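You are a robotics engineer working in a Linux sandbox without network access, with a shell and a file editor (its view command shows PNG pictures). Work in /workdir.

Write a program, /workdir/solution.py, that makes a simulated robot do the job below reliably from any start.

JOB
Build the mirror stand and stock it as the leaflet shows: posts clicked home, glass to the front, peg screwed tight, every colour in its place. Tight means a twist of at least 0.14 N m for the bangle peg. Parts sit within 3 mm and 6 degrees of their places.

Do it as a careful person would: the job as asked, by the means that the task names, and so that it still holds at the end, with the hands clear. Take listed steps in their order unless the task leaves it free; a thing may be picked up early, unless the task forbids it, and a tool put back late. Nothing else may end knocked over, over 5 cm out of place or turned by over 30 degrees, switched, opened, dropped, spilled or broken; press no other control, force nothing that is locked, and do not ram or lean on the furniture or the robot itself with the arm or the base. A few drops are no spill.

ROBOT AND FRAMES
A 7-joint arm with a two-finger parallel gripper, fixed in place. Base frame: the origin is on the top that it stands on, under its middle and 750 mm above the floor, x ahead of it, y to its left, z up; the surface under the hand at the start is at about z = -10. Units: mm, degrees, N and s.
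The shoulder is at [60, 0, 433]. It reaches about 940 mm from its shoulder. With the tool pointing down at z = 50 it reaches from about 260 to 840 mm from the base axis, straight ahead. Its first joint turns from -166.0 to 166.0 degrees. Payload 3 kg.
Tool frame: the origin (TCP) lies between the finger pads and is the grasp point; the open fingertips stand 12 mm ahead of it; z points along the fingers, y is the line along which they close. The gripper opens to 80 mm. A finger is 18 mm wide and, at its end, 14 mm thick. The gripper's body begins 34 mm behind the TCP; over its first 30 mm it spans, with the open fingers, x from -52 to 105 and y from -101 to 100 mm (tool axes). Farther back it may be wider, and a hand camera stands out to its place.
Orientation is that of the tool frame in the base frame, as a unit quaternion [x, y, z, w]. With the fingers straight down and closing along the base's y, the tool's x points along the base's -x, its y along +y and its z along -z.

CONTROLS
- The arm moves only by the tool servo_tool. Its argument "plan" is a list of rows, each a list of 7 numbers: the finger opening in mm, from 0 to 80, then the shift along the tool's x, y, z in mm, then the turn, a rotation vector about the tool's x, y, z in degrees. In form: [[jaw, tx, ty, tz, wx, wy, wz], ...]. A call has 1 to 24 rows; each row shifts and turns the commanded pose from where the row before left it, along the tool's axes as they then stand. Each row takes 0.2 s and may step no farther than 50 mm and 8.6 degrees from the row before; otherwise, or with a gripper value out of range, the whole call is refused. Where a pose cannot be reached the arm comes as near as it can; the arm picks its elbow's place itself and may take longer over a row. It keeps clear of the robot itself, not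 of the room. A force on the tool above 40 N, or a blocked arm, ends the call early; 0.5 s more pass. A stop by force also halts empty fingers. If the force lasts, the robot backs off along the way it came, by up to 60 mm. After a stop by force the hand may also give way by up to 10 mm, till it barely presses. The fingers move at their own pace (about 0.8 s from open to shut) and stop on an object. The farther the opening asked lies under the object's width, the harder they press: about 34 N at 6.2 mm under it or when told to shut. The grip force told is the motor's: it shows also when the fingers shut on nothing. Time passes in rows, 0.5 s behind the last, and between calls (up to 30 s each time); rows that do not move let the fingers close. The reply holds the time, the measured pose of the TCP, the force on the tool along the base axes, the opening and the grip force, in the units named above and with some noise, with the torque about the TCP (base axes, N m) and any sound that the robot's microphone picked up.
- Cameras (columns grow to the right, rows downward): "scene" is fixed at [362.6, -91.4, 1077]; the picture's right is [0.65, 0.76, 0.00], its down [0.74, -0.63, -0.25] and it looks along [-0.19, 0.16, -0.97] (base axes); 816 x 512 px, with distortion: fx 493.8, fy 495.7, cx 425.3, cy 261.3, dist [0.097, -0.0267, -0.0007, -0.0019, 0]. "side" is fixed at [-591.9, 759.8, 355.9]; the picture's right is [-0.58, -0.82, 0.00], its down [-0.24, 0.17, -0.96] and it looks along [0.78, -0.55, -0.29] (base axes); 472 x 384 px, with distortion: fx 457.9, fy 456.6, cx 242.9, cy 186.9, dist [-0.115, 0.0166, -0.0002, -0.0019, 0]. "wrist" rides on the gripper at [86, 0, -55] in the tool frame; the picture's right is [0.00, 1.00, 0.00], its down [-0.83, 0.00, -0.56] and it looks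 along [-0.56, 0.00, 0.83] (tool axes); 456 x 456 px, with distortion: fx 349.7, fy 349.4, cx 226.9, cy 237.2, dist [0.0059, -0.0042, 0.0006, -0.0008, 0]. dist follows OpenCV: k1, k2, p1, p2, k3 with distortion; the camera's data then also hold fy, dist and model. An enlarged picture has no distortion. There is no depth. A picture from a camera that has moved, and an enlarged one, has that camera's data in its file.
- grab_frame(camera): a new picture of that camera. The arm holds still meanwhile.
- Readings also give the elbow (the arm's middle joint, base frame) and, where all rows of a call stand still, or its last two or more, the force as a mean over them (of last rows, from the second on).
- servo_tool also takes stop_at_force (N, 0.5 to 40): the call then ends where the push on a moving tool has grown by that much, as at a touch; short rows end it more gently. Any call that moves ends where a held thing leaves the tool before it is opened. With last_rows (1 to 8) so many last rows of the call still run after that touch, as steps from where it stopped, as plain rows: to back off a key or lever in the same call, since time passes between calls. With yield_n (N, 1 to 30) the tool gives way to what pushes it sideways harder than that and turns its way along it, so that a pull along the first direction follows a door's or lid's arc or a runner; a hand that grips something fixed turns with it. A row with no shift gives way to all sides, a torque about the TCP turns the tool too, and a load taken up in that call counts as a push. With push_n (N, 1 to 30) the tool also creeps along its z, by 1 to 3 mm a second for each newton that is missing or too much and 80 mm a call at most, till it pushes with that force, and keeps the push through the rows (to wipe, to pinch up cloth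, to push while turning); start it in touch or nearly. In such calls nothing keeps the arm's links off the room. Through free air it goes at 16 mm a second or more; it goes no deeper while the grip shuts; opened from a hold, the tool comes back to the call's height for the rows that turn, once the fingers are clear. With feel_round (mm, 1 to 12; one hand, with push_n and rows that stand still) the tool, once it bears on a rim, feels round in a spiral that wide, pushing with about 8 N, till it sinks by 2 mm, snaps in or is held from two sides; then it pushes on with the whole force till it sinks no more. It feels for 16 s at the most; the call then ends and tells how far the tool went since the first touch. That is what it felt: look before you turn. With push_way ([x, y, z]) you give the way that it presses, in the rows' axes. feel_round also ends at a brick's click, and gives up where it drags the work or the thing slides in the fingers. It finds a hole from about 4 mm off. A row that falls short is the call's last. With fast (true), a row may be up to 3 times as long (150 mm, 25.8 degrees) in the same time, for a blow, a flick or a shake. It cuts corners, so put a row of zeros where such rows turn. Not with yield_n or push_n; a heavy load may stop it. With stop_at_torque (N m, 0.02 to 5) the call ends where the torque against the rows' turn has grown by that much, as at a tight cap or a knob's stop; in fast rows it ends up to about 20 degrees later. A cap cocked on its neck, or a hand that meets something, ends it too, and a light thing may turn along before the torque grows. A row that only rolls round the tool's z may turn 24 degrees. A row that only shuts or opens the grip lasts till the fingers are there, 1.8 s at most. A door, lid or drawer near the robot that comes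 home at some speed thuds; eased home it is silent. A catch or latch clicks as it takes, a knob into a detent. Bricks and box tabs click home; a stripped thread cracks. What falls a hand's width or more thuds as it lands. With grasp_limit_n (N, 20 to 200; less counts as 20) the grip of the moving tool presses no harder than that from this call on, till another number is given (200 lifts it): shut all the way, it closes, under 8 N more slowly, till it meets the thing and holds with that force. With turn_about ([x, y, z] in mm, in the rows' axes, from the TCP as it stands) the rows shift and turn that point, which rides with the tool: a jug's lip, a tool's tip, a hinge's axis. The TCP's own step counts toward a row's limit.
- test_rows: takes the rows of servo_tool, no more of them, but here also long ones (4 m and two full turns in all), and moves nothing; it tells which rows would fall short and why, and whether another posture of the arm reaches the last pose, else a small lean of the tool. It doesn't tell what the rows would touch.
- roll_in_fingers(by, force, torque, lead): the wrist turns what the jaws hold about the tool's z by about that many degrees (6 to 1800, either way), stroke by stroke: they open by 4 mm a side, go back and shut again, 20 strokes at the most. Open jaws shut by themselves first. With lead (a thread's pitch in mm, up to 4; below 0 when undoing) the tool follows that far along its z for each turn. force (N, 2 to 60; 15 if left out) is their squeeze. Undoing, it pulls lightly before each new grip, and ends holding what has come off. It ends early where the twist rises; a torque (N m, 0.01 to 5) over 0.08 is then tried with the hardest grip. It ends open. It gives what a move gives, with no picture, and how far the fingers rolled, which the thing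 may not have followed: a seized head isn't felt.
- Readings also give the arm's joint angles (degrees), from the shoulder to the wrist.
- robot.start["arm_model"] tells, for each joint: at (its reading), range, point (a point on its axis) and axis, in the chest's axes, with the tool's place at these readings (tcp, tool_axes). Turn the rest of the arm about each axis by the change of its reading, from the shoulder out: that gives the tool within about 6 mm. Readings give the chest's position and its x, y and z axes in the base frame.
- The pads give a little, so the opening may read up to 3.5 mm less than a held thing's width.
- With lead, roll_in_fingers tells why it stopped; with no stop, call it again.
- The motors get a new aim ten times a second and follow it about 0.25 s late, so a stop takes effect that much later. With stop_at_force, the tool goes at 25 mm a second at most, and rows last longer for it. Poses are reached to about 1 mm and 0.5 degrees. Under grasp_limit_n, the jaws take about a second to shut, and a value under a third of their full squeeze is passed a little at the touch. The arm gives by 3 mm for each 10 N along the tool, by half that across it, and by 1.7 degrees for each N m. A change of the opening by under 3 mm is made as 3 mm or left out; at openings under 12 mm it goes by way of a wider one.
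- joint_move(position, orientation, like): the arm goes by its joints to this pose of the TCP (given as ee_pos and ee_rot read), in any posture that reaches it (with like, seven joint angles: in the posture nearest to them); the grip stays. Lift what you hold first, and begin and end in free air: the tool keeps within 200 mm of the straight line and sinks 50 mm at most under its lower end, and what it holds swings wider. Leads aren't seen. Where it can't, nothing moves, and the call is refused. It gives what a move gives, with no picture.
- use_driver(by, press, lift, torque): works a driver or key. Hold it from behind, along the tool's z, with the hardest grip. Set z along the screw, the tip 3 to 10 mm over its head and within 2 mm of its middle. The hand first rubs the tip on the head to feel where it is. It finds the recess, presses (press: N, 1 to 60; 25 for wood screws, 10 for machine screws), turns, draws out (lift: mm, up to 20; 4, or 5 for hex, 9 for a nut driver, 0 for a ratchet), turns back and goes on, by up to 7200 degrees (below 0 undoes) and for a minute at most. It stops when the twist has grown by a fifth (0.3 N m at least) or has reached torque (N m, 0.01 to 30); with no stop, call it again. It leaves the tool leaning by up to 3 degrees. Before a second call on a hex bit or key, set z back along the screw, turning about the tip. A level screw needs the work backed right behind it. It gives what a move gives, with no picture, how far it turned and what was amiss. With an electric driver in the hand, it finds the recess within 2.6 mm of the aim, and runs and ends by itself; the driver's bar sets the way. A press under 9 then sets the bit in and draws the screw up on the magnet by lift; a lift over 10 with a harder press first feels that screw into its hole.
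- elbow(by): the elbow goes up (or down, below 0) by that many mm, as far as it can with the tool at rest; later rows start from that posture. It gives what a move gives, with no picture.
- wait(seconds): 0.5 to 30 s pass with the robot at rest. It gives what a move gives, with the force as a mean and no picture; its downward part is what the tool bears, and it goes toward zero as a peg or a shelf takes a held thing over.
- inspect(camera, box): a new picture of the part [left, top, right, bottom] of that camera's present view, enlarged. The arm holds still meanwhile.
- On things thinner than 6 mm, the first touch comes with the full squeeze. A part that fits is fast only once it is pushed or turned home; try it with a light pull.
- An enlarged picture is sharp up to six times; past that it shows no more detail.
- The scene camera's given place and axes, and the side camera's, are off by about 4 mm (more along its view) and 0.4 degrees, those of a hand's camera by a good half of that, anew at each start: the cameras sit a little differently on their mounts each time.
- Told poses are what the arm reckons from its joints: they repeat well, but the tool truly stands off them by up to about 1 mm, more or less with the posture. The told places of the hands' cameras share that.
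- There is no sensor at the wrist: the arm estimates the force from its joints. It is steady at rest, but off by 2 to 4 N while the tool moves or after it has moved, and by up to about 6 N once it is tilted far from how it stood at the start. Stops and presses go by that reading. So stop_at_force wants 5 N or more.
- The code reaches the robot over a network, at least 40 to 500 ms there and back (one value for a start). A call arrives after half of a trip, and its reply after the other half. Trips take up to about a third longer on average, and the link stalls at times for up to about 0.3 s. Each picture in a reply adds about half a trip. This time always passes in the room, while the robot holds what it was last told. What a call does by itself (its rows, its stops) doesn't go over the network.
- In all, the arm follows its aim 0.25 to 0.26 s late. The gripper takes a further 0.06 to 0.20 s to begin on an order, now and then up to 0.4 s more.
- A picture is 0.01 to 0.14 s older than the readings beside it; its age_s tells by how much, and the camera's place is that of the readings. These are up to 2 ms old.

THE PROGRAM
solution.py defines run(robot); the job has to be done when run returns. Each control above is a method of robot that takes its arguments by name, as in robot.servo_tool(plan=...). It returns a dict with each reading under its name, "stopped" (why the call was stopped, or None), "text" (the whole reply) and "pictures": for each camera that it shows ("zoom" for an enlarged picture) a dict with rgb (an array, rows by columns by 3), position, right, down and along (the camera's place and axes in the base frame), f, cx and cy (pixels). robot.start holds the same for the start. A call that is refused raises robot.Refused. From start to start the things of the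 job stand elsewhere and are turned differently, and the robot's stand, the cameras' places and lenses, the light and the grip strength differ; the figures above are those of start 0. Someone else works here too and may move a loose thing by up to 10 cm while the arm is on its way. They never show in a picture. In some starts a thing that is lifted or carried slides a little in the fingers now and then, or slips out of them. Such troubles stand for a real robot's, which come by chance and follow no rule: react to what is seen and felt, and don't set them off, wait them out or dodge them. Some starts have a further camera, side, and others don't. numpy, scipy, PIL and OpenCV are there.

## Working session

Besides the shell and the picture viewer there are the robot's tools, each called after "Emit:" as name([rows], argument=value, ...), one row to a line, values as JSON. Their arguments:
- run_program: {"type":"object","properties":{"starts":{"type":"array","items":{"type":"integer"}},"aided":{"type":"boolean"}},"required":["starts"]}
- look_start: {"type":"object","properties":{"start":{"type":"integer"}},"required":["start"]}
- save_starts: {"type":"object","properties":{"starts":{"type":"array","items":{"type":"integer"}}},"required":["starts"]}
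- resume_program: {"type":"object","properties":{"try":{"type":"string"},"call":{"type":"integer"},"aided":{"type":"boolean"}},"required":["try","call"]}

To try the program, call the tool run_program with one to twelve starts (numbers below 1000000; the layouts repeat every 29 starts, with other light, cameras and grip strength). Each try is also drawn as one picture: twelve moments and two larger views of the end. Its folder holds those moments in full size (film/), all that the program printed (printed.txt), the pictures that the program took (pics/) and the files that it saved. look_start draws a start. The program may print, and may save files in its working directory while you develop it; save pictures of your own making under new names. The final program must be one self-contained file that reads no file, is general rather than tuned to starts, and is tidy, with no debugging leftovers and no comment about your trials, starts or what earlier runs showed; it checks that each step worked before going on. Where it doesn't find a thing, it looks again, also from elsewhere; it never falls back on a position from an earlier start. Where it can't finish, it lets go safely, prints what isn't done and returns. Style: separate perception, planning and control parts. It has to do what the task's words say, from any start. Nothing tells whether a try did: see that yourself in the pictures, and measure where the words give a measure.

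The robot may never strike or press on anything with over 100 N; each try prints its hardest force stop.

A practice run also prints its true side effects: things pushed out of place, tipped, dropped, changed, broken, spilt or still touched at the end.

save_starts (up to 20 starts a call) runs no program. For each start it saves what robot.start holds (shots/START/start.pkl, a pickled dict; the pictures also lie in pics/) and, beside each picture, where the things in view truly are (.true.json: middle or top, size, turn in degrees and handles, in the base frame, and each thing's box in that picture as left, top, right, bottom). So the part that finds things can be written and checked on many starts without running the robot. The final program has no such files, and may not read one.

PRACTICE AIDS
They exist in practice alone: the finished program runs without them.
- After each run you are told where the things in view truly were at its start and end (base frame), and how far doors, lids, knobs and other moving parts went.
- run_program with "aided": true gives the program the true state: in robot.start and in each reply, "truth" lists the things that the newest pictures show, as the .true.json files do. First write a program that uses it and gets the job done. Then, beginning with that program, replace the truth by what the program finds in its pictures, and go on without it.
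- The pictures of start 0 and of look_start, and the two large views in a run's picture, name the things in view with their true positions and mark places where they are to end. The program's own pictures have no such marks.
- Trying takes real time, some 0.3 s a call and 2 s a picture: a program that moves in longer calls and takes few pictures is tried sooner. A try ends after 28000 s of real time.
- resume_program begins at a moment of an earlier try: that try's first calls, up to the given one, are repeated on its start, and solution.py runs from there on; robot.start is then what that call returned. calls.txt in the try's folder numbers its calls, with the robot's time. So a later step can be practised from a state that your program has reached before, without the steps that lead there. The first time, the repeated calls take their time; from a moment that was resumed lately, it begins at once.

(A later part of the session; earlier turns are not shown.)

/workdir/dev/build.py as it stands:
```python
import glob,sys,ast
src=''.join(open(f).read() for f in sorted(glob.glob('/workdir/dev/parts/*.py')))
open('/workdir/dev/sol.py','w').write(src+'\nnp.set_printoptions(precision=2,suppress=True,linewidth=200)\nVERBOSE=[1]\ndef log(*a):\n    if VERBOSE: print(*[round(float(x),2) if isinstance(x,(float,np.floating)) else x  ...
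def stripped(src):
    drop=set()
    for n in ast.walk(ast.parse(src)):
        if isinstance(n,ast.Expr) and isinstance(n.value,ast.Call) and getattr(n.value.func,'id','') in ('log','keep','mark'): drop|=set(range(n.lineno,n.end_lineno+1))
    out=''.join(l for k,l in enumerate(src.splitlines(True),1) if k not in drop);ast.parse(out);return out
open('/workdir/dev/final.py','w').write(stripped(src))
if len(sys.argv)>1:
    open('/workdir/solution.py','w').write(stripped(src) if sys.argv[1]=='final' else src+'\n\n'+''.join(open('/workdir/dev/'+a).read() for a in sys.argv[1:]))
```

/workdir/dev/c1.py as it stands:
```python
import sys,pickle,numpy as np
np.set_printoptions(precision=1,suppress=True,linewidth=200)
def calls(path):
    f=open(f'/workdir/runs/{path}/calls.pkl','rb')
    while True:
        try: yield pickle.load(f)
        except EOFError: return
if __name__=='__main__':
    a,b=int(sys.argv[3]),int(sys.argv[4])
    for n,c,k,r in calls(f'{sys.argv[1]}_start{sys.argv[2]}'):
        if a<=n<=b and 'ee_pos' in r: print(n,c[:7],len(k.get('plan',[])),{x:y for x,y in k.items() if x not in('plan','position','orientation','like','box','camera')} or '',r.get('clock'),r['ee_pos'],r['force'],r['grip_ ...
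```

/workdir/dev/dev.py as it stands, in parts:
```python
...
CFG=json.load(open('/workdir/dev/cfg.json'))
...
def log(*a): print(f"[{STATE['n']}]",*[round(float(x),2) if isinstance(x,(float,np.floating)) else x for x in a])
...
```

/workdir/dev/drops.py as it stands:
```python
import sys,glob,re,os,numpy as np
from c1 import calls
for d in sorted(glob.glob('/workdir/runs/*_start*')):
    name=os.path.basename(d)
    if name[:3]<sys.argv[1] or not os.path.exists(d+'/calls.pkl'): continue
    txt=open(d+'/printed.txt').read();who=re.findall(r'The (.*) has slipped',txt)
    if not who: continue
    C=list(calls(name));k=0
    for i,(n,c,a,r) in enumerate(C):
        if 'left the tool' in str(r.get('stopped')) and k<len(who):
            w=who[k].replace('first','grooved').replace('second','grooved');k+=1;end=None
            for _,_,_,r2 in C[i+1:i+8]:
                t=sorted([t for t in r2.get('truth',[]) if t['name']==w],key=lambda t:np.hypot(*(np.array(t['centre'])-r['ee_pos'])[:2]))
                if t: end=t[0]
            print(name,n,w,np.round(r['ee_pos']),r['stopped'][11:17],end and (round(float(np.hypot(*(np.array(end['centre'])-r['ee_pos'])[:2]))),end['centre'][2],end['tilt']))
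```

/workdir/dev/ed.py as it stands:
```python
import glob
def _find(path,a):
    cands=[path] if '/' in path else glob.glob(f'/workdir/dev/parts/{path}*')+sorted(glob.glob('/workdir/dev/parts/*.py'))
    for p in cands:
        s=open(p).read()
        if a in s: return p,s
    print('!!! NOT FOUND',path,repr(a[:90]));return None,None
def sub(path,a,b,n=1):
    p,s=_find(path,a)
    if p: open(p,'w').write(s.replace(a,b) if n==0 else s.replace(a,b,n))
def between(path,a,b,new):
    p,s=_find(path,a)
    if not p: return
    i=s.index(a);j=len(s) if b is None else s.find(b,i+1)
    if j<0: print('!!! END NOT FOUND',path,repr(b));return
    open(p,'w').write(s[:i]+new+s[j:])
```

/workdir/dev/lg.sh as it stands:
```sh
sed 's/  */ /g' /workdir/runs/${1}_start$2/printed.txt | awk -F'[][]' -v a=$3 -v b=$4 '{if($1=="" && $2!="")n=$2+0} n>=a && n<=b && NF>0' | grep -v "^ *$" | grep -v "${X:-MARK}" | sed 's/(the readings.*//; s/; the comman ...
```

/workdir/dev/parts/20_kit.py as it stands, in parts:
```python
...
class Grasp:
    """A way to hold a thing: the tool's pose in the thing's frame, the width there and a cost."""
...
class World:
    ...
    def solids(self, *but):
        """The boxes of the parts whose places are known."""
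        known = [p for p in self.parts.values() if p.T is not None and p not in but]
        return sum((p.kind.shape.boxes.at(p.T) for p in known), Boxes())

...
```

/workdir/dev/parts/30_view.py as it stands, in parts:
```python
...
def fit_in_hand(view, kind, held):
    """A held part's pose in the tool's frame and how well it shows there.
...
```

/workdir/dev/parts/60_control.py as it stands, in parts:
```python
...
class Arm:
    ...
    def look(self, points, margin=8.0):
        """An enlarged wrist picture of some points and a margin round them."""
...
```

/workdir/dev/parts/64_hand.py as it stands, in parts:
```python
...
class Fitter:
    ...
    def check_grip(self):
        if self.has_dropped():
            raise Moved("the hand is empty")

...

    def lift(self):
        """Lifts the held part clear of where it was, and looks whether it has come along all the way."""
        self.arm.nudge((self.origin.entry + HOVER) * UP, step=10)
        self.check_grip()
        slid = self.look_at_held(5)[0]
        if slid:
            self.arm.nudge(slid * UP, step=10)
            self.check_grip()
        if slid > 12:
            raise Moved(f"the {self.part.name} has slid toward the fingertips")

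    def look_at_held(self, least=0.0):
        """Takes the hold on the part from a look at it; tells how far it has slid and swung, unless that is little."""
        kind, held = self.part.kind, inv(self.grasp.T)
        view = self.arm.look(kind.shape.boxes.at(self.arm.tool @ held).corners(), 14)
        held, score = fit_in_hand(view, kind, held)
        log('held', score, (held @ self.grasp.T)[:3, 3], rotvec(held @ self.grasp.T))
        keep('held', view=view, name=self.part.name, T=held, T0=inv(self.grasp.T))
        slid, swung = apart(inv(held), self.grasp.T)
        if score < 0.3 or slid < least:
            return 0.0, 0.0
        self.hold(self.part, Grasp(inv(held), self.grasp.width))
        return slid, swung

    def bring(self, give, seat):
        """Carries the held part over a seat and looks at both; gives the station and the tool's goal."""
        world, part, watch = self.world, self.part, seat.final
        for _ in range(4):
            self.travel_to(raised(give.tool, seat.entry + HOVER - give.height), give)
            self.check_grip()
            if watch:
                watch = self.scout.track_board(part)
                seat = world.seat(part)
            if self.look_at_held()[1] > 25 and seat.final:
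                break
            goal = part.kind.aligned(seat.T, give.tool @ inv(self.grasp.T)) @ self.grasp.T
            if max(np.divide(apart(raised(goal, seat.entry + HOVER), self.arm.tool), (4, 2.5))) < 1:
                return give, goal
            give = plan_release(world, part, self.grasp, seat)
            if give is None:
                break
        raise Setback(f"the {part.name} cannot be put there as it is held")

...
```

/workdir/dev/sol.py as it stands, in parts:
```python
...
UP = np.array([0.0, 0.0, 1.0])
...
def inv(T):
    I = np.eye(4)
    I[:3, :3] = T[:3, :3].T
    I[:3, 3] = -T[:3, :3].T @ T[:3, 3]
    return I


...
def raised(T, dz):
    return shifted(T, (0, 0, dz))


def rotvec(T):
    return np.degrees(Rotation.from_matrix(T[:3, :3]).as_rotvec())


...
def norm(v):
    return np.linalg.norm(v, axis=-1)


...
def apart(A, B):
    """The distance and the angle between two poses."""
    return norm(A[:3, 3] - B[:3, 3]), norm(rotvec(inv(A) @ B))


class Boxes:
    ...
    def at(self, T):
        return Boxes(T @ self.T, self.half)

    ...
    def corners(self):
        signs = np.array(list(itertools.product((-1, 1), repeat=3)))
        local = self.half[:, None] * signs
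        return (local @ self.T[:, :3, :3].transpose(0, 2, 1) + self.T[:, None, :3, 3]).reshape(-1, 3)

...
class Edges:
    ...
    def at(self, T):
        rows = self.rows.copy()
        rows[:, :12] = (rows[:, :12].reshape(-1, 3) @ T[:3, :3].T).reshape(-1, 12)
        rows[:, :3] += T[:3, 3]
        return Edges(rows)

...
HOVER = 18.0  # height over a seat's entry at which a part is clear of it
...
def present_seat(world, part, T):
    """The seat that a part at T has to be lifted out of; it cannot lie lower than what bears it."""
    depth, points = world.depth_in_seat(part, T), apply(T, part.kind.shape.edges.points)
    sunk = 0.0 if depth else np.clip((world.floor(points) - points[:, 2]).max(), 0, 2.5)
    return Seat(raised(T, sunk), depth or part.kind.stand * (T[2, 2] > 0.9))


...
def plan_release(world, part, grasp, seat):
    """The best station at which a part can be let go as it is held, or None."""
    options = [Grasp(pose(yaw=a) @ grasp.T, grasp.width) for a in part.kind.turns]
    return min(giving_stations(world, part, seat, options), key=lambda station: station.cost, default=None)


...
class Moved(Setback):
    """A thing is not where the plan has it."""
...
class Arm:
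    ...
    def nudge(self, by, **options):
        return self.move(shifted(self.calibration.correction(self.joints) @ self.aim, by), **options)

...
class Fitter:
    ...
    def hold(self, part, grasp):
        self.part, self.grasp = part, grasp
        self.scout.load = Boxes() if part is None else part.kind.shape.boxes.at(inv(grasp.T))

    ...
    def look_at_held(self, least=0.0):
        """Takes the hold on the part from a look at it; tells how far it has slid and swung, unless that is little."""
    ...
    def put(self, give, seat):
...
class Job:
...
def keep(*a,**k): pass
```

```bash
cd /workdir/dev; cat vis.py; cat dr.sh; cat dev.py; python3 drops.py 045 | tail -50
```

```text
from sol import *
from mont import mont
import pickle,json,glob
def load_pic(path):
    d=json.load(open(path[:-4]+'.json'));d['rgb']=cv2.imread(path)[...,::-1];return d
def draw(view,items,s=1,trust=None):
    im=cv2.resize(np.ascontiguousarray(view.rgb[...,::-1]).astype(np.uint8),None,fx=s,fy=s,interpolation=cv2.INTER_CUBIC)
    for shape,T in items:
        rows=shape.visible(apply(inv(T),view.eye))
        for u,v in (view.project(apply(T,rows[:,:3]))+.5)*s-.5:
            if abs(u)<5000 and abs(v)<5000: cv2.circle(im,(int(u*16),int(v*16)),12,(0,255,0),-1,cv2.LINE_AA,4)
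    return im
def ortho(view,T,x0,x1,y0,y1,res,grid=10):
    xs=np.arange(x0,x1,res);ys=np.arange(y1,y0,-res);X,Y=np.meshgrid(xs,ys)
    im=sample(view.rgb,view.project(apply(T,np.dstack([X,Y,0*X]))))[...,::-1]
    im=np.ascontiguousarray(255*(im/255)**.75).astype(np.uint8)
    if grid:
      o=im.copy()
      for g in np.arange(np.ceil(x0/grid)*grid,x1,grid):
        u=int(round((g-x0)/res));cv2.line(o,(u,0),(u,9999),(0,255,0),1)
      for g in np.arange(np.ceil(y0/grid)*grid,y1,grid):
        u=int(round((y1-g)/res));cv2.line(o,(0,u),(9999,u),(0,255,0),1)
      im=cv2.addWeighted(im,.75,o,.25,0)
      for g in np.arange(np.ceil(x0/grid)*grid,x1,grid): cv2.putText(im,'%g'%g,(int((g-x0)/res)+1,10),0,.33,(0,255,255))
      for g in np.arange(np.ceil(y0/grid)*grid,y1,grid): cv2.putText(im,'%g'%g,(0,int((y1-g)/res)-1),0,.33,(0,255,255))
    return im
def revive(d,mount=None):
    v=View.__new__(View);v.__dict__.update(d);v.blinds=Boxes();v._edge_maps={}
    if mount is not None: v.T=v.told@mount
    return v
def unplain(o):
    if isinstance(o,list): return [unplain(x) for x in o]
    if not isinstance(o,dict): return o
    if '_b' in o: return Boxes(o['T'],o['half'])
    if '_s' in o: return Shape(Edges(np.pad(o['rows'],((0,0),(0,14-o['rows'].shape[1])))),unplain(o['boxes']))
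    if '_v' in o:
        t=o['told'];v=View(dict(right=t[:3,0],down=t[:3,1],along=t[:3,2],position=t[:3,3],f=o['f'],cx=o['centre'][0],cy=o['centre'][1],rgb=cv2.imdecode(o['png'],1)))
        v.T=o['T'];v.tool=o.get('tool');v.joints=o.get('joints');v.blinds=unplain(o['blinds']);return v
    if '_w' in o:
        W=World();W.__dict__.update(o['f'])
        for k,v in o['p'].items(): W.parts[k].__dict__.update(v)
        return W
    return {k:unplain(v) for k,v in o.items()}
def rdir(run):
    r,_,s=str(run).partition('.')
    return glob.glob(f'/workdir/runs/{int(r):03d}_start{s or "*"}')[0]
def kept(run,*tags):
    f=open(rdir(run)+'/kept.pkl','rb')
    while True:
        try: d=pickle.load(f)
        except EOFError: return
        if d['tag'] in tags: yield unplain(d)
def calls(run):
    f=open(rdir(run)+'/calls.pkl','rb')
    while True:
        try: yield pickle.load(f)
        except EOFError: return
cd /workdir/dev; python3 build.py; export OMP_NUM_THREADS=1 OPENBLAS_NUM_THREADS=1
echo "$@" | xargs -n ${N:-1} -P 2 python3 drop.py 2>&1
# ---- dev only
import pickle,time,os,sys,json
np.set_printoptions(precision=2,suppress=True,linewidth=200)
CFG=json.load(open('/workdir/dev/cfg.json'))
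KEPT=[];STATE={'n':0,'truth':[]};T0=time.time()
def log(*a): print(f"[{STATE['n']}]",*[round(float(x),2) if isinstance(x,(float,np.floating)) else x for x in a])
def plain(o):
    if isinstance(o,View): return dict(_v=1,told=o.told,tool=o.tool,joints=o.joints,T=o.T,f=o.f,centre=o.centre,png=cv2.imencode('.png',o.rgb.astype(np.uint8))[1],blinds=plain(o.blinds))
    if isinstance(o,Boxes): return dict(_b=1,T=o.T,half=o.half)
    if isinstance(o,Shape): return dict(_s=1,rows=o.edges.rows,boxes=plain(o.boxes))
    if isinstance(o,World): return dict(_w=1,f={k:v for k,v in o.__dict__.items() if k!='parts'},p={n:{k:v for k,v in p.__dict__.items() if k!='kind'} for n,p in o.parts.items()})
    if isinstance(o,(list,tuple)): return [plain(x) for x in o]
    return copy.deepcopy(o)
def keep(tag,**k):
    with open('kept.pkl','ab') as f: pickle.dump(dict(tag=tag,n=STATE['n'],truth=STATE['truth'],**{a:plain(b) for a,b in k.items()}),f)
def mark(job):
    if STATE.get('last')==STATE['n'] and not STATE.get('end'): raise KeyboardInterrupt
    STATE['last']=STATE['n']
    log('MARK',round(time.time()-T0),'s');keep('mark',world=job.world,mount=job.arm.calibration.__dict__,jaw=job.arm.jaw)
_call=Arm.call
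def call(self,control,**k):
    STATE['n']+=1
    try: r=_call(self,control,**k)
    except Setback as e: STATE['n']-=1;log('refused',np.array(k.get('like',[])),self.joints,str(e)[24:120]);raise
    with open('calls.pkl','ab') as f: pickle.dump((STATE['n'],control,k,{a:b for a,b in r.items() if a not in ('pictures','text')}),f)
    if r.get('truth') and 'job' in STATE:
        STATE['truth']=r['truth'];f=STATE['job'].fitter;held=f.part.name.replace('first','grooved').replace('second','grooved') if f.part else None
        if 'ee_pos' in r:
          near=sorted([t for t in r['truth'] if t['name']==held],key=lambda t:norm(np.array(t['centre'])-r['ee_pos']))
          if near and norm(np.array(near[0]['centre'])-r['ee_pos'])<110:
            c=apply(inv(self.told),near[0]['centre']);o=STATE.get('inhand')
            if o is None or o[0]!=held: STATE['inhand']=(held,c)
            elif norm(c-o[1])>2.6 and self.jaw==0: log('TRUE SLIDE',held,c-o[1]);STATE['inhand']=(held,c)
          if not held: STATE['inhand']=None
          for t in r['truth']:
            if 'post' in t['name']: continue
            o=STATE.setdefault('where',{}).get(t['name']);STATE['where'][t['name']]=None if t['name']==held else t['centre']
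            if o is not None and t['name']!=held and norm(np.array(o)-t['centre'])>4: log('TRUE MOVE',t['name'],o,t['centre'],t['tilt'],'tcp',r['ee_pos'])
          if held: STATE.setdefault('where',{})[held]=None
    extra={a:b for a,b in r.items() if not a.startswith('stopped in row') and a not in ('taken','stops so far','every row is in reach') and 'joints allow' not in a and 'times; it' not in a and a not in ('stopped','text','clock','ee_pos','ee_rot','force','mean force','torque','grip_width','grip_force','joint angles','elbow','truth','pictures','chest position','chest axes')}
    if extra or (r['stopped'] and 'as much as' not in r['stopped']): log('  <',control,extra,r['stopped'] if r['stopped'] and 'as much as' not in r['stopped'] else '')
    return r
Arm.call=call
if CFG.get('aided'):
    SEEN={}
    _look=Arm.look
    def look(self,*a):
        v=_look(self,*a);SEEN.update({(t['name'],str(t['centre']) if 'post' in t['name'] else ''):t for t in STATE['truth']});return v
    Arm.look=look
    _survey=Scout.survey
    def survey(self): _survey(self);keep('truth',all=list(SEEN.values()));return True
    Scout.survey=survey
if 'run' in globals(): _run=run
else: _run=lambda robot: Job(robot).do()
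_rec=Job.recover
def rec(self,s):
    _rec(self,s);STATE['sb']=STATE.get('sb',0)+(not isinstance(s,Moved))
    if STATE['sb']>=CFG.get('setbacks',4): raise KeyboardInterrupt
Job.recover=rec
_init=Job.__init__
def init(self,robot):
    _init(self,robot);STATE['job']=self
    if CFG.get('resume'):
        path,n=CFG['resume'];STATE['n']=n
        f=open(f'/workdir/runs/{path}/kept.pkl','rb')
        while True:
            d=pickle.load(f)
            if d['tag']=='mark' and d['n']==n: break
        self.world.__dict__.update(d['world']['f'])
        for k,v in d['world']['p'].items(): self.world.parts[k].__dict__.update(v)
        for p in self.world.parts.values():
            if p.placed: p.T=self.world.seat(p).T
        self.arm.calibration.__dict__,self.arm.jaw=d['mount'],d['jaw']
        import glob
        self.arm.lenses={c:json.load(open(f'/workdir/runs/{CFG.get("first",path)}/pics/000_{c}.json'))|{'rgb':cv2.imread(f'/workdir/runs/{CFG.get("first",path)}/pics/000_{c}.png')} for c in ('wrist','scene')}
        Scout.survey=lambda self:True;self.world.room=self.world.room.copy()
Job.__init__=init
def run(robot):
    try: _run(robot)
    except (Setback,DeadEnd,KeyboardInterrupt) as e: print('ENDED',e)
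    except Exception: import traceback;print('CRASH',traceback.format_exc())
    STATE['end']=1
    job=STATE['job'];mark(job)
    if job.world.board is not None: np.save('board.npy',job.world.board)
    print(' '*2600);print('open:',[n for n,p in job.world.parts.items() if not p.placed][:3],round(time.time()-T0),'s')
if CFG.get('script'): exec(open('/workdir/dev/'+CFG['script']).read())
045_start0 162 mirror [ 71. 474. 144.] row 6: (12, 58.0, 3)
045_start0 342 brush holder [ 494. -132.  402.] row 23 (335, -732.0, 90)
045_start13 324 brush holder [  62. -609.   55.] row 2: (4, 20.0, 0)
045_start20 157 mirror [ 88. 422. 153.] row 6: (14, 65.0, 0)
045_start20 323 bangle peg [366. 366. 299.] row 16 (53, -685.0, 90)
045_start22 561 black powder brush [ 418. -593.  172.] row 5: (43, 4.0, 85)
046_start20 252 bangle peg [ 70. 332.  84.] row 23 (43, 23.0, 90)
046_start22 660 black powder brush [ 424. -604.  113.] row 5: (65, 4.0, 85)
047_start125 365 red lipstick [ 488. -399.  414.] ing le (10, 3.0, 90)
047_start127 160 mirror [ -1. 581. 160.] row 5: (13, 67.0, 0)
047_start127 243 bangle peg [265. 212. 136.] row 5: (36, 47.0, 0)
047_start127 558 teal nail polish [360. 166. 145.] row 5: (120, 19.0, 90)
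047_start143 312 lipstick rack [416. -87.  44.] row 2: (34, 15.0, 0)
048_start125 71 grooved post [ 441. -316.  160.] row 1: (1, 79.0, 0)
048_start125 111 grooved post [ 622. -280.  187.] row 20 (98, 4.0, 90)
048_start203 198 top rail [-73. 419.  92.] row 4: (10, 12.0, 3)
049_start206 419 orange lipstick [442.  11. 197.] row 11 (28, 39.0, 0)
049_start208 635 teal nail polish [ 143. -258.  113.] row 8: (71, 6.0, 90)
049_start208 672 bangle [ 178. -331.   95.] row 22 (13, 7.0, 16)
049_start210 689 orange lipstick [385. 147. 104.] row 2: (2, 51.0, 0)
049_start218 383 red lipstick [ 238. -440.  131.] row 4: (3, 33.0, 0)
050_start222 393 orange lipstick [ 290. -606.   90.] row 2: (0, 37.0, 0)
050_start225 300 lipstick rack [ 157. -278.  132.] row 8: (33, 14.0, 7)
050_start225 376 brush holder [ 190. -434.   65.] row 2: (2, 22.0, 0)
050_start229 560 orange lipstick [ 213. -449.   80.] row 2: (0, 27.0, 0)
054_start205 286 bangle peg [305. 230. 102.] row 15 (64, 21.0, 90)
054_start205 382 bangle peg [373. 152. 180.] row 15 (52, 26.0, 55)
054_start208 675 white blusher brush [ 215. -317.  191.] ing le (52, 22.0, 87)
054_start208 713 black powder brush [ -96. -370.   74.] row 22 (79, 9.0, 85)
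054_start216 325 lipstick rack [  80. -440.   58.] row 6: (36, 7.0, 0)
054_start222 406 orange lipstick [ 302. -561.  173.] row 7: (38, 37.0, 0)
054_start222 443 orange lipstick [ 314. -562.  140.] row 4: (14, 37.0, 0)
```

```bash
cd /workdir/dev; grep -c "slid toward" /workdir/runs/054_*/printed.txt | grep -v ":0"; grep "TRUE SLIDE" /workdir/runs/0{45,46,47,48,49,50,54}_*/printed.txt | sed 's/.*runs.//; s/.printed.txt//; s/  */ /g; s/TRUE SLIDE//' | awk '{print}' | cut -c1-90 | head -90
```

```text
045_start0:[139]  grooved post [ 2.24 -0.51 7.88]
045_start1:[215]  top rail [-0.48 -0.18 3.54]
045_start1:[347]  lipstick rack [-1.03 -0.62 3.76]
045_start1:[405]  pink lipstick [-1.09 -0.03 2.61]
045_start13:[457]  red lipstick [-11.1 11.5 -6.43]
045_start13:[461]  red lipstick [-2.81 -4.99 4.13]
045_start13:[478]  red lipstick [ 5.32 -1.17 2.29]
045_start13:[546]  pink lipstick [ 0.12 -0.82 3.11]
045_start20:[226]  top rail [ 0.48 -0.64 2.57]
045_start22:[515]  white blusher brush [ 0.67 2.72 -0.09]
045_start36:[690]  black powder brush [-2.48 -1.76 0.99]
045_start5:[264]  bangle peg [ 2.03 -0.29 2. ]
045_start5:[268]  bangle peg [-1.33 0.48 -2.6 ]
046_start13:[556]  white blusher brush [-0.93 3.52 0.24]
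046_start13:[562]  white blusher brush [-3.35 2.43 -0.63]
046_start20:[252]  bangle peg [ 27.49 -37.08 55.71]
046_start20:[609]  brush holder [-0. 1.46 5.75]
046_start22:[576]  white blusher brush [ 2.42 -1.26 -0.75]
046_start22:[586]  white blusher brush [ 1.38 -2.2 -1.37]
046_start22:[595]  white blusher brush [ 2.57 -0.5 0.45]
046_start22:[601]  white blusher brush [ 2.69 -0.58 -0.79]
046_start4:[278]  lipstick rack [-0.06 0.47 3.21]
046_start4:[298]  lipstick rack [-0.89 -1.48 2.28]
047_start127:[243]  bangle peg [11.15 33.56 64.71]
047_start127:[330]  bangle peg [ 2.11 -0.03 1.89]
047_start140:[473]  yellow nail polish [1.52 2.51 0.48]
047_start142:[701]  black powder brush [ 4.08 -0.62 0.53]
047_start143:[135]  grooved post [ 1.27 0.33 17.11]
047_start143:[591]  white blusher brush [-1.44 -2.22 -0.1 ]
048_start125:[71]  grooved post [ 2.36 -0.13 16.83]
048_start154:[289]  pink lipstick [-0.75 -0.05 3.1 ]
048_start154:[358]  purple lipstick [-1.03 -0.49 2.6 ]
048_start159:[219]  bangle peg [-2.71 -0. 0.1 ]
048_start159:[349]  red lipstick [ 1.81 1.99 -0.09]
048_start159:[486]  teal nail polish [-0.11 2.84 0.21]
048_start203:[198]  top rail [15.13 0.73 76.67]
049_start205:[583]  pink lipstick [ 0.53 -0.19 3.09]
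049_start205:[801]  black powder brush [ 0.82 2.73 -0.11]
049_start205:[890]  black powder brush [ 0.39 0.73 -2.49]
049_start205:[1064]  black powder brush [-0.41 2.29 4.74]
049_start205:[1140]  black powder brush [ 1.28 -14.31 2.28]
049_start205:[1158]  black powder brush [-3.34 -2.53 0.37]
049_start205:[1169]  black powder brush [-4.25 0.25 1.76]
049_start207:[232]  bangle peg [ 0.54 0.85 -2.6 ]
049_start207:[235]  bangle peg [1.24 0.02 2.9 ]
049_start207:[308]  lipstick rack [-0.51 -0.19 3.2 ]
049_start208:[390]  lipstick rack [0.16 0.93 4.5 ]
049_start208:[672]  bangle [ 3.07 -12.61 79.17]
049_start209:[296]  brush holder [0.69 0.01 3.32]
049_start210:[327]  bangle peg [-2.21 0.42 1.6 ]
049_start210:[332]  bangle peg [ 1.71 0.67 -2.11]
049_start210:[351]  bangle peg [-0.26 -0.2 2.91]
049_start210:[355]  bangle peg [-0.39 -0.37 -3. ]
049_start210:[389]  lipstick rack [-0.23 0.13 2.66]
049_start214:[248]  bangle peg [ 2.25 -1.58 1.13]
049_start214:[254]  bangle peg [-2.33 0.55 -1.92]
049_start214:[296]  bangle peg [ 2.89 -0.18 1.21]
049_start215:[274]  bangle peg [ 2.09 -0.51 1.59]
049_start216:[420]  brush holder [-1.26 -0.45 2.46]
049_start216:[784]  white blusher brush [7.25 0.65 2.28]
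049_start218:[207]  top rail [ 1.5 -1.75 1.9 ]
049_start218:[237]  bangle peg [-0.74 -2.51 -0.12]
049_start218:[272]  bangle peg [ 1.51 1.84 -1.2 ]
049_start218:[383]  red lipstick [ 1.08 -3.44 80.69]
049_start218:[450]  pink lipstick [-1.28 1.13 4.4 ]
050_start205:[525]  orange lipstick [1. 0.45 2.58]
050_start205:[549]  purple lipstick [-0.32 0.42 2.74]
050_start221:[652]  white blusher brush [-1.77 2.24 -0.61]
050_start222:[98]  grooved post [ 4.92 -0.29 -7.28]
050_start222:[629]  black powder brush [ 0.12 0.24 -2.85]
050_start222:[643]  black powder brush [ 0.53 -0.95 -3.3 ]
050_start222:[666]  black powder brush [ 1.71 -2. -5.04]
050_start222:[712]  black powder brush [-0.97 -0.19 -2.76]
050_start222:[724]  black powder brush [-0.75 -0.25 -3.02]
050_start222:[731]  black powder brush [-0.63 0.39 -2.7 ]
050_start224:[289]  bangle peg [ 2.86 -0.28 0.41]
050_start225:[525]  orange lipstick [ 1.28 -0.07 2.6 ]
050_start228:[139]  grooved post [-0.99 2.68 -1.69]
050_start228:[155]  grooved post [ 1. -0.65 -2.94]
050_start229:[221]  top rail [ 2.1 -1. 1.56]
050_start229:[590]  orange lipstick [-0.89 0.53 2.4 ]
050_start229:[692]  bangle [ 1.58 -0.75 2.9 ]
054_start154:[90]  grooved post [ 1.36 1.15 29.45]
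054_start205:[286]  bangle peg [ 90.07 -12.07 36.24]
054_start208:[545]  purple lipstick [-0.27 -0.84 2.84]
054_start208:[713]  black powder brush [-31.4 -29.36 51.43]
054_start209:[555]  white blusher brush [ 1.24 4.95 -0.18]
054_start216:[325]  lipstick rack [-21.87 -27.31 39.87]
054_start218:[409]  red lipstick [-1.87 -2.06 0.7 ]
054_start218:[469]  orange lipstick [-0.78 -2.53 0.27]
```

```bash
cd /workdir/dev; ls *.py | tr '\n' ' '; echo; sed -n 100,175p /workdir/runs/051_start306/calls.txt | awk '{printf "%s:%s:%s ", $1,$2,substr($4,1,4)}'; echo; grep -n "MARK\|== mirror\|grip\|held" /workdir/runs/054_start306/printed.txt | sed -n 1,20p | cut -c1-150; cat /workdir/runs/051_start306/printed.txt | head
```

```text
b1.py bs.py build.py c1.py carry.py d1.py d10.py d11.py d12.py d13.py d14.py d2.py d3.py d4.py d5.py d6.py d7.py d8.py d9.py data.py dbg.py dev.py drop.py drops.py dtop.py ed.py exp_push.py f1.py f2.py f3.py f4.py f5.py f6.py f7.py f8.py f9.py final.py final_051.py g1.py h1.py h10.py h11.py h2.py h3.py h4.py h5.py h6.py h7.py h8.py h9.py k1.py k2.py k3.py kin0.py l1.py l2.py lay.py lf.py m1.py m2.py m3.py m4.py meas.py mem.py mont.py np1.py ov.py pl.py plant.py r1.py s1.py s9.py shapefit.py sl.py sol.py spikes.py t1.py t2.py t3.py t4.py t5.py t6.py t7.py t9.py top.py tr.py unused.py vis.py x1.py x2.py x3.py x4.py 
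100:175.1:serv 101:176.8:serv 102:178.0:test 103:183.5:serv 104:186.0:serv 105:186.1:insp 106:186.5:insp 107:188.1:serv 108:188.9:serv 109:189.7:serv 110:192.2:serv 111:193.0:serv 112:196.4:serv 113:197.9:serv 114:199.7:serv 115:199.8:insp 116:200.2:insp 117:201.0:test 118:205.8:serv 119:207.2:serv 120:207.3:insp 121:208.5:serv 122:210.7:serv 123:211.5:serv 124:212.4:serv 125:213.2:serv 126:215.6:serv 127:217.2:serv 128:218.9:serv 129:219.6:test 130:225.0:serv 131:226.4:serv 132:226.5:insp 133:226.9:insp 134:228.4:serv 135:229.2:serv 136:230.1:serv 137:232.3:serv 138:233.1:serv 139:236.9:serv 140:238.3:serv 141:240.0:serv 142:240.1:insp 143:240.4:insp 144:241.2:test 145:243.8:serv 146:245.3:serv 147:245.4:insp 148:246.7:serv 149:248.9:serv 150:249.8:serv 151:250.6:serv 152:251.4:serv 153:253.9:serv 154:255.5:serv 155:257.3:serv 156:258.0:test 157:263.4:serv 158:264.6:serv 159:264.8:insp 160:265.5:insp 161:269.3:serv 162:270.1:serv 163:270.9:serv 164:273.1:serv 165:278.9:serv 166:280.6:serv 167:282.1:serv 168:283.3:serv 169:283.5:test 170:287.2:serv 171:289.0:serv 172:289.1:insp 173:289.5:test 174:293.9:serv 175:294.0:insp 
34:[89] MARK 280 s
38:[100] grip 21.4 22 40.3 [1.29 0.64 0.5 ]
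39:[102] held 0.84 [ 0.31 -0.16 -0.52] [ 0.7   0.19 -0.04]
42:[107] held 0.78 [ 0.04 -0.1  -0.24] [0.39 0.3  0.06]
51:[117] MARK 323 s
55:[128] grip 22.0 22 40.3 [-0.15  0.31  0.31]
56:[130] held 0.84 [ 0.24 -0.14 -0.32] [0.35 0.37 0.04]
59:[135] held 0.8 [ 0.27 -0.13 -0.32] [ 0.21  0.4  -0.03]
68:[145] MARK 361 s
69:[145] == mirror 0.09 0.06 lean 0.0 [ 15.  -0. 105.] h 0.0 [  7.31  28.97   0.25 137.09   0.    13.37 -37.96] [-38.41  16.19  -0.   161.85   0.     
72:[156] grip 6.0 6 39.8 [ 1.25  0.35 -0.14]
73:[158] held 0.86 [ 0.06 -0.13 -0.03] [-0.03  0.76  0.04]
76:[163] held 0.86 [ 0.46 -0.04 -0.  ] [ 0.01  0.65 -0.04]
84:[174] MARK 414 s
88:[186] grip 21.3 22 40.0 [0.46 0.64 0.6 ]
89:[188] held 0.8 [ 0.01 -0.1  -0.1 ] [ 0.01  0.08 -0.25]
92:[193] held 0.8 [ 0.24 -0.13 -0.35] [-0.03 -0.   -0.22]
99:[202] MARK 453 s
103:[213] grip 39.9 39 39.9 [1.52 0.29 1.55]
104:[215] held 0.88 [-0.18 -0.08  0.17] [ 0.26 -0.1  -0.  ]
The mirror has slipped out of the hand.
Setback: the hand is empty
Stopping: the mirror is not to be found
Not done: mirror, top rail, bangle peg, brush holder, lipstick rack, red lipstick, pink lipstick, orange lipstick, purple lipstick, teal nail polish, yellow nail polish, bangle, black powder brush, white blusher brush
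```

```bash
cd /workdir/dev; cat drop.py; sed -n '/^def present_seat/,/^def plan_release/p' parts/52_plan2.py | head -150
```

```text
from plant import *
VERBOSE.clear()
import signal
def late(*a): raise TimeoutError
signal.signal(signal.SIGALRM,late)
ORDER=[n for st in STEPS for n in st]
def play(W,names,most=9):
    out=[]
    for _ in range(most+len(names)):
        parts=[W.parts[n] for n in names if not W.parts[n].placed]
        if not parts: return True,out
        t0=time.time();pl=plan_step(W,parts);dt=time.time()-t0;dt=f'({dt:.0f}s)' if dt>15 else ''
        if pl is None: return False,out+[dt]
        if isinstance(pl,Slide):
            W.slide(pl.T,pl.motion());out.append(f"{'tray' if pl.T is W.parts_tray or pl.T is W.stock_tray else type(pl).__name__}{norm(pl.by):.0f}{'t'*int(pl.curve!=0)}"+dt)
        else:
            a,b,seat,p=pl;p.T=b.tool@inv(a.grasp.T);p.T=raised(p.T,-b.height);p.placed=seat.final
            if not seat.final: out.append(('up' if p.T[2,2]>.9 else 'lay')+':'+p.name[:3]+p.name.split()[-1][:2]+dt)
            elif a.cost+b.cost>8: out.append(f'{p.name[:3]}{a.cost+b.cost:.0f}/l{a.grasp.lean:.0f}'+dt)
    return False,out
def scenario(name,seed):
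    r=np.random.default_rng(seed);s=int(r.integers(40));W=world_of(s)
    sl=plan_board_slide(W)
    if sl: W.slide(sl.T,sl.motion())
    for n in ORDER[:ORDER.index(name)]: W.parts[n].T,W.parts[n].placed=W.seat(W.parts[n]).T,True
    p=W.parts[name];c=p.middle;k=p.kind
    for i in range(2000):
        A=k.attitudes[r.integers(len(k.attitudes))] if k is POST else k.attitudes[0] if k in (RAIL,RACK,HOLDER) else k.attitudes[-1]
        T=pose(yaw=r.uniform(0,360))@A;xy=c+r.normal(0,45,3)
        T=shifted(T,(xy-apply(T,k.middle))*(1,1,0));T=raised(T,W.floor(xy[None])[0])
        if box_clearance(k.shape.boxes,raised(T,2),W.obstacles(p)+STAND)[0]>0: break
    p.T=T
    return s,W,p
if __name__=='__main__':
  for a in sys.argv[1:]:
    if ':' in a and '.' in a.split(':')[0]:
        W=list(kept(a.split(':')[0],'mark'))[-1]['world'];ok,out=play(W,next(st for st in STEPS if any(not W.parts[n].placed for n in st)));print(a,'ok' if ok else 'FAIL',*out,flush=True);continue
    if ':' not in a:
        W=world_of(a);sl=plan_board_slide(W);o=[]
        if sl: W.slide(sl.T,sl.motion(.85))
        for st in STEPS:
            ok,out=play(W,st);o+=out
            if not ok:
                o.append('FAIL:'+st[0])
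                for n in st: W.parts[n].T,W.parts[n].placed=W.seat(W.parts[n]).T,True
        print(a,*o,flush=True);continue
    n,lo,hi=a.split(':');name=[x for x in ORDER if n in x][0];o=[]
    for seed in range(int(lo),int(hi)):
        s,W,p=scenario(name,seed)
        signal.alarm(120)
        try: ok,out=play(W,next(st for st in STEPS if name in st))
        except TimeoutError: ok,out=False,['slow']
        o.append(f"{seed}{'' if ok else ' FAIL'} "+' '.join(out))
    print(name,' | '.join(o),flush=True)
def present_seat(world, part, T):
    """The seat that a part at T has to be lifted out of; it cannot lie lower than what bears it."""
    depth, points = world.depth_in_seat(part, T), apply(T, part.kind.shape.edges.points)
    sunk = 0.0 if depth else np.clip((world.floor(points) - points[:, 2]).max(), 0, 2.5)
    return Seat(raised(T, sunk), depth or part.kind.stand * (T[2, 2] > 0.9))


def free_places(world, part, attitudes, near):
    """Seats on the table, tray or board where a part has room, handiest first."""
    places = [world.parts_tray @ pose(x, y) for x in (-70, 0, 70) for y in (-48, 0, 48)]
    places += [world.board @ pose(x, y, -BOARD_THICKNESS) for x in range(-550, 551, 100) for y in (-125, -215, -305)]
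    places += [world.board @ pose(x, y) for x, y in ((-50, 12), (10, 12), (135, 20), (-140, 48), (0, 30))]
    places = np.array([T @ A for T in places for A in attitudes])
    room = box_clearance(part.kind.shape.boxes, shifted(places, 12 * UP), world.obstacles(part) + STAND)
    level = box_clearance(part.kind.shape.boxes.grown(1.0), shifted(places, 3.5 * UP), world.fixtures())
    places = sorted(places[(room > 9) & (level > 0) & world.over_table(places[:, :3, 3])],
                    key=lambda T: abs(norm(T[:2, 3] - SHOULDER[:2]) - 430) + 0.3 * apart(T, near)[0])
    return [Seat(T, 0.0, 1.0) for T in places]


def resting_places(world, part, near):
    """Seats where a part can be stood upright in order to take it anew."""
    if part.kind.stand:
        taken = np.array([p.T[:3, 3] for p in world.parts.values() if p is not part and p.T is not None])
        empty = [T for T in world.stands(part) if norm(taken - T[:3, 3]).min() > 15]
        return [Seat(T, part.kind.stand, part.kind.stand - 18) for T in empty]
    return free_places(world, part, [pose(yaw=a) for a in ((0,) if part.kind.round else (0, 45, 90, 135))], near)[:12]


def plan_transfer(world, part, T, seat, gives):
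    """How to take a part at T, and where to let go: at its seat, or first upright at a resting place."""
    kind = part.kind
    takes = stations(world, part, present_seat(world, part, T), kind.grasps, True)
    best = (*cheapest_pair(takes, gives), seat)
    if takes and gives:
        least = DETOUR + min(s.cost for s in takes) + min(s.cost for s in gives)
        for rest in resting_places(world, part, T) if best[0] > least + 1.5 else ():
            cost, take, give = cheapest_pair(takes, stations(world, part, rest, related(kind, takes), False))
            if cost + DETOUR < best[0]:
                cost += DETOUR + cheapest_pair(stations(world, part, rest, related(kind, gives), True), gives)[0]
                best = min(best, (cost, take, give, rest), key=first)
            if best[0] < least + 2.5:
                break
    return best, takes


def roll_range(tool, q, obstacles):
    """How far the hand is free to roll back and forth about its axis."""
    hand, limits = PALM + finger_boxes(56), []
    for angles in np.outer((-1, 1), np.arange(0, 121, 5.0)):
        free = box_clearance(hand, [tool @ pose(yaw=a) for a in angles], obstacles + STAND, 8.0) > 6
        free &= (q[6] + angles > JOINT_RANGE[6, 0] + 5) & (q[6] + angles < JOINT_RANGE[6, 1] - 5)
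        limits.append(angles[max(np.cumprod(free).sum() - 1, 0)])
    return limits


def giving_stations(world, part, seat, options):
    """The stations at a seat; at a thread the hand has to stand along it and have room for its strokes."""
    if not seat.threaded:
        return stations(world, part, seat, options, False)
    found = stations(world, part, seat, [g for g in options if g.lean < 3 and norm(g.T[:2, 3]) < 3], False)
    obstacles = world.obstacles(part).within(seat.T[:3, 3], 300)
    for station in found:
        station.cost += 100 / max(np.ptp(roll_range(station.tool, station.q, obstacles)), 1)
    return found


def plan_release(world, part, grasp, seat):
```

```bash
cd /workdir/dev; cat > x5.py <<'EOF'
def _mr(self):
    f,w=self.fitter,self.world;p=w.parts['mirror'];self.arm.jaw=0
    g=min(p.kind.grasps,key=lambda g:norm(np.divide(apart(raised(p.T@g.T,p.kind.stand+HOVER),self.arm.tool),(1,1))))
    log('grasp',g.T[:3,3],apart(raised(p.T@g.T,p.kind.stand+HOVER),self.arm.tool))
    f.hold(p,g);f.origin,p.T,p.taken=present_seat(w,p,p.T),None,True
    Job.make_room=lambda s:True
    slid=f.look_at_held(5)[0]
    if slid: f.arm.nudge(slid*UP,step=10)
    if CFG['variant']=='back' and slid>12: raise Moved('slid')
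    seat=w.seat(p);f.put(plan_release(w,p,f.grasp,seat),seat)
    return True
Job.make_room=_mr
STEPS=STEPS[:2]
Job.put_trays_back=lambda s:(_ for _ in ()).throw(KeyboardInterrupt)
EOF
echo '{"aided":1,"setbacks":4,"resume":["054_start306",145],"script":"x5.py","variant":"on"}' > cfg.json; python3 build.py dev.py; grep -n "^HOVER\|HOVER,\|, HOVER" parts/*.py | head -3
```

```text
parts/52_plan2.py:3:HOVER = 18.0  # height over a seat's entry at which a part is clear of it
```

Emit:
resume_program(try="051_start306", call=168, aided=true)

```text
start 306: the program ran to its end; ended at 289 s after 2 calls; force stops 0; side effects: mirror is still touched; picture: runs/055_start306/film.png
truly, at the start (base frame, mm): mirror middle [554.0, 75.0, 67.0], turned -135.0 degrees; top rail middle [422.0, 205.0, 19.0], turned -135.0 degrees; bangle middle [85.0, -473.0, 13.0], turned -132.0 degrees; lipstick rack middle [16.0, -284.0, 19.0], turned -132.0 degrees; brush holder middle [-41.0, -381.0, 27.0], turned -132.0 degrees; red lipstick middle [26.0, -385.0, 41.0], turned -143.0 degrees; pink lipstick middle [39.0, -348.0, 41.0], turned 129.0 degrees; orange lipstick middle [50.0, -415.0, 41.0], turned -132.0 degrees; purple lipstick middle [26.0, -517.0, 35.0], turned 68.0 degrees; teal nail polish middle [137.0, -332.0, 38.0], turned -132.0 degrees; yellow nail polish middle [114.0, -290.0, 38.0], turned -120.0 degrees; black powder brush middle [186.0, -376.0, 66.0], turned -132.0 degrees; white blusher brush middle [149.0, -417.0, 66.0], turned -132.0 degrees; grooved post middle [525.0, 188.0, 79.0], turned -135.0 degrees; grooved post middle [482.0, 145.0, 79.0], turned -135.0 degrees; bangle peg middle [433.0, 95.0, 31.0], turned 45.0 degrees
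truly, at the end (base frame, mm): mirror middle [345.0, -202.0, 100.0], turned -139.0 degrees; top rail middle [422.0, 205.0, 19.0], turned -135.0 degrees; bangle middle [85.0, -473.0, 13.0], turned -132.0 degrees; lipstick rack middle [16.0, -284.0, 19.0], turned -132.0 degrees; brush holder middle [-41.0, -381.0, 27.0], turned -132.0 degrees; red lipstick middle [26.0, -385.0, 41.0], turned -143.0 degrees; pink lipstick middle [39.0, -348.0, 41.0], turned 129.0 degrees; orange lipstick middle [50.0, -415.0, 41.0], turned -132.0 degrees; purple lipstick middle [26.0, -517.0, 35.0], turned 68.0 degrees; teal nail polish middle [137.0, -332.0, 38.0], turned -132.0 degrees; yellow nail polish middle [114.0, -290.0, 38.0], turned -120.0 degrees; black powder brush middle [186.0, -376.0, 66.0], turned -132.0 degrees; white blusher brush middle [149.0, -417.0, 66.0], turned -132.0 degrees; grooved post middle [417.0, -156.0, 84.0], turned -139.0 degrees; grooved post middle [284.0, -271.0, 84.0], turned -139.0 degrees; bangle peg middle [433.0, 95.0, 31.0], turned 45.0 degrees
                                                                                                                                                                                                                                                                                                                                                                                                                                                                                                                                                                                                                                                                                                                                                                                                                                                                                                                                                                                                                                                                                                                                                                                                                                                                                                                                                             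                                                                                                                                                                                                                                                                                                                                                                                                                                                                                                                                                                                                                                                                                                                                                                                                                                                                                                                                                                                                                                                                                                                                                                                      
open: ['mirror', 'top rail', 'bangle peg'] 27 s
```

```bash
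cd /workdir/dev; bash lg.sh 055 306 0 999 | cut -c1-200; python3 c1.py 055 306 160 175
```

```text
[145] grasp [ 31.03 -0. 104.82] (np.float64(331.94912286856726), np.float64(20.17524712543436))
[146] held 0.46 [ 0.36 -0.36 17.51] [ 0.21 22.39 -0.59]
CRASH Traceback (most recent call last):
 File "solution.py", line 3117, in run
 try: _run(robot)
 ~~~~^^^^^^^
 File "solution.py", line 3030, in run
 job.do()
 ~~~~~~^^
 File "solution.py", line 3016, in do
 self.persist(2, self.make_room)
 ~~~~~~~~~~~~^^^^^^^^^^^^^^^^^^^
 File "solution.py", line 2995, in persist
 if action(*arguments):
 ~~~~~~^^^^^^^^^^^^
 File "<string>", line 10, in _mr
 File "solution.py", line 2777, in put
 give, goal = self.bring(give, seat)
 ~~~~~~~~~~^^^^^^^^^^^^
 File "solution.py", line 2727, in bring
 self.travel_to(raised(give.tool, seat.entry + HOVER - give.height), give)
 ^^^^^^^^^
AttributeError: 'NoneType' object has no attribute 'tool'
open: ['mirror', 'top rail', 'bangle peg'] 27 s
```

Emit:
resume_program(try="051_start306", call=155, aided=true)

```text
start 306: the program ran to its end; ended at 290 s after 18 calls; force stops 0; side effects: none; picture: runs/056_start306/film.png
truly, at the start (base frame, mm): mirror middle [554.0, 75.0, 67.0], turned -135.0 degrees; top rail middle [422.0, 205.0, 19.0], turned -135.0 degrees; bangle middle [85.0, -473.0, 13.0], turned -132.0 degrees; lipstick rack middle [16.0, -284.0, 19.0], turned -132.0 degrees; brush holder middle [-41.0, -381.0, 27.0], turned -132.0 degrees; red lipstick middle [26.0, -385.0, 41.0], turned -143.0 degrees; pink lipstick middle [39.0, -348.0, 41.0], turned 129.0 degrees; orange lipstick middle [50.0, -415.0, 41.0], turned -132.0 degrees; purple lipstick middle [26.0, -517.0, 35.0], turned 68.0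 degrees; teal nail polish middle [137.0, -332.0, 38.0], turned -132.0 degrees; yellow nail polish middle [114.0, -290.0, 38.0], turned -120.0 degrees; black powder brush middle [186.0, -376.0, 66.0], turned -132.0 degrees; white blusher brush middle [149.0, -417.0, 66.0], turned -132.0 degrees; grooved post middle [525.0, 188.0, 79.0], turned -135.0 degrees; grooved post middle [482.0, 145.0, 79.0], turned -135.0 degrees; bangle peg middle [433.0, 95.0, 31.0], turned 45.0 degrees
truly, at the end (base frame, mm): mirror middle [346.0, -208.0, 83.0], turned -139.0 degrees; top rail middle [422.0, 205.0, 19.0], turned -135.0 degrees; bangle middle [85.0, -473.0, 13.0], turned -132.0 degrees; lipstick rack middle [16.0, -284.0, 19.0], turned -132.0 degrees; brush holder middle [-41.0, -381.0, 27.0], turned -132.0 degrees; red lipstick middle [26.0, -385.0, 41.0], turned -143.0 degrees; pink lipstick middle [39.0, -348.0, 41.0], turned 129.0 degrees; orange lipstick middle [50.0, -415.0, 41.0], turned -132.0 degrees; purple lipstick middle [26.0, -517.0, 35.0], turned 68.0 degrees; teal nail polish middle [137.0, -332.0, 38.0], turned -132.0 degrees; yellow nail polish middle [114.0, -290.0, 38.0], turned -120.0 degrees; white blusher brush middle [149.0, -417.0, 66.0], turned -132.0 degrees; grooved post middle [413.0, -151.0, 83.0], turned -139.0 degrees; grooved post middle [279.0, -266.0, 83.0], turned -139.0 degrees; bangle peg middle [433.0, 95.0, 31.0], turned 45.0 degrees; mirror base middle [310.0, -167.0, 16.0], turned -139.0 degrees
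                                                                                                                                                                                                                                                                                                                                                                                                                                                                                                                                                                                                                                                                                                                                                                                                                                                                                                                                                                                                                                                                                                                                                                                                                                                                                                                                                                                                                                                                                                                                                                                                                                                                                                                                                                                                                                                                                                                                                                                                                                                                                                                                                                                                                                                                                                                                                                                                                                                                                                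                                             
open: ['top rail', 'bangle peg', 'brush holder'] 35 s
```

```bash
cd /workdir/dev; bash lg.sh 056 306 0 999 | cut -c1-200 | head -40
```

```text
[145] grasp [ 15. -0. 105.] (np.float64(0.5166869832627603), np.float64(0.720599598237922))
[146] held 0.82 [-0.51 -0.14 24.89] [ 0.02 -0.1 -0.02]
[147] carry True 0
[151] board 0.78 [-0.17 -0.37 0. ] 0.05
[152] held 0.75 [-0. 0.05 -0.07] [0.07 0.09 0. ]
[155] above [ 0.01 0.45 128.44] [-0.05 0.09 0.17] [ 1.6 0.2 -0.9]
[156] sink False [ 0.2 0.27 119.24] [ 1.1 0.1 -1.3]
[158] sink False [-0.37 0.65 1.31] [ 0. 0.7 -1. ]
[159] pressed [-0.17 -0.24 -0.39] [ 1.1 1.9 -1.2] 
[162] board 0.8 [-0.34 0.08 0. ] -0.09
[163] check mirror 0.87 0.24 [-0.09 -0.06 2.18] [-0.11 -0.03 0.24]
[163] placed mirror True 2.18 0.27
ENDED 
open: ['top rail', 'bangle peg', 'brush holder'] 35 s
```

```bash
cd /workdir/dev; python3 - <<'EOF'
from ed import *
between('64','    def lift(self):','    def bring(self, give, seat):','''    def lift(self):
        """Lifts the held part clear of where it was, and farther if it has slid down in the fingers."""
        self.arm.nudge((self.origin.entry + HOVER) * UP, step=10)
        self.check_grip()
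        grasp = self.look_at_held(0.6)
        slid, swung = apart(grasp.T, self.grasp.T)
        if slid > 5 and swung < 4:
            log('SLID AT LIFT', slid)
            self.hold(self.part, grasp)
            self.arm.nudge(slid * UP, step=10)
            self.check_grip()

    def look_at_held(self, least):
        """How the part sits in the fingers, if a look shows that well enough."""
        kind, held = self.part.kind, inv(self.grasp.T)
        view = self.arm.look(kind.shape.boxes.at(self.arm.tool @ held).corners(), 14)
        held, score = fit_in_hand(view, kind, held)
        log('held', score, (held @ self.grasp.T)[:3, 3], rotvec(held @ self.grasp.T))
        keep('held', view=view, name=self.part.name, T=held, T0=inv(self.grasp.T), solids=self.world.solids())
        return Grasp(inv(held), self.grasp.width) if score > least else self.grasp

''')
sub('64','''            if self.look_at_held()[1] > 25 and seat.final:
                break
''','''            before = self.grasp
            self.hold(part, self.look_at_held(0.3))
            if apart(self.grasp.T, before.T)[1] > 25 and seat.final:
                break
''')
EOF
grep -n "def bring" -A22 parts/64_hand.py | head -30; grep -n "def look" -A32 parts/60_control.py; ls /workdir/runs/054_start205/pics | tail -3; grep -c inspect /workdir/runs/054_start205/calls.txt
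```

```text
110:    def bring(self, give, seat):
111-        """Carries the held part over a seat and looks at both; gives the station and the tool's goal."""
112-        world, part, watch = self.world, self.part, seat.final
113-        for _ in range(4):
114-            self.travel_to(raised(give.tool, seat.entry + HOVER - give.height), give)
115-            self.check_grip()
116-            if watch:
117-                watch = self.scout.track_board(part)
118-                seat = world.seat(part)
119-            before = self.grasp
120-            self.hold(part, self.look_at_held(0.3))
121-            if apart(self.grasp.T, before.T)[1] > 25 and seat.final:
122-                break
123-            goal = part.kind.aligned(seat.T, give.tool @ inv(self.grasp.T)) @ self.grasp.T
124-            if max(np.divide(apart(raised(goal, seat.entry + HOVER), self.arm.tool), (4, 2.5))) < 1:
125-                return give, goal
126-            give = plan_release(world, part, self.grasp, seat)
127-            if give is None:
128-                break
129-        raise Setback(f"the {part.name} cannot be put there as it is held")
130-
131-    def sink(self, goal, height, step):
132-        """Pushes down toward a height over the goal for as long as the part gives; tells how high it ends."""
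139:    def look(self, points, margin=8.0):
140-        """An enlarged wrist picture of some points and a margin round them."""
141-        lens = self.lenses["wrist"]
142-        size = lens["rgb"].shape[0]
143-        p = apply(inv(self.tool @ self.calibration.camera), points)
144-        depth = np.maximum(p[:, 2:], 20)
145-        uv, pad = (lens["cx"], lens["cy"]) + lens["f"] * p[:, :2] / depth, lens["f"] * margin / depth
146-        low, high = np.clip((uv - pad).min(0), 0, size), np.clip((uv + pad).max(0), 0, size)
147-        side = int(np.clip((high - low).max(), size / 5, size))
148-        left, top = (int(v) for v in np.clip((low + high - side) / 2, 0, size - side))
149-        reply = self.call("inspect", camera="wrist", box=[left, top, left + side, top + side])
150-        view = View(reply["pictures"]["zoom"], self.joints, self.cast)
151-        self.calibration.place(view)
152-        view.blinds = finger_boxes(self.width).grown(0.5).at(view.tool) + STAND + TRUNK
153-        return view
154-
155-    def overview(self, camera):
156-        """A camera's whole view."""
157-        height, width = self.lenses[camera]["rgb"].shape[:2]
158-        return View(self.call("inspect", camera=camera, box=[0, 0, width, height])["pictures"]["zoom"])
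663_zoom.png
666_zoom.json
666_zoom.png
138
```

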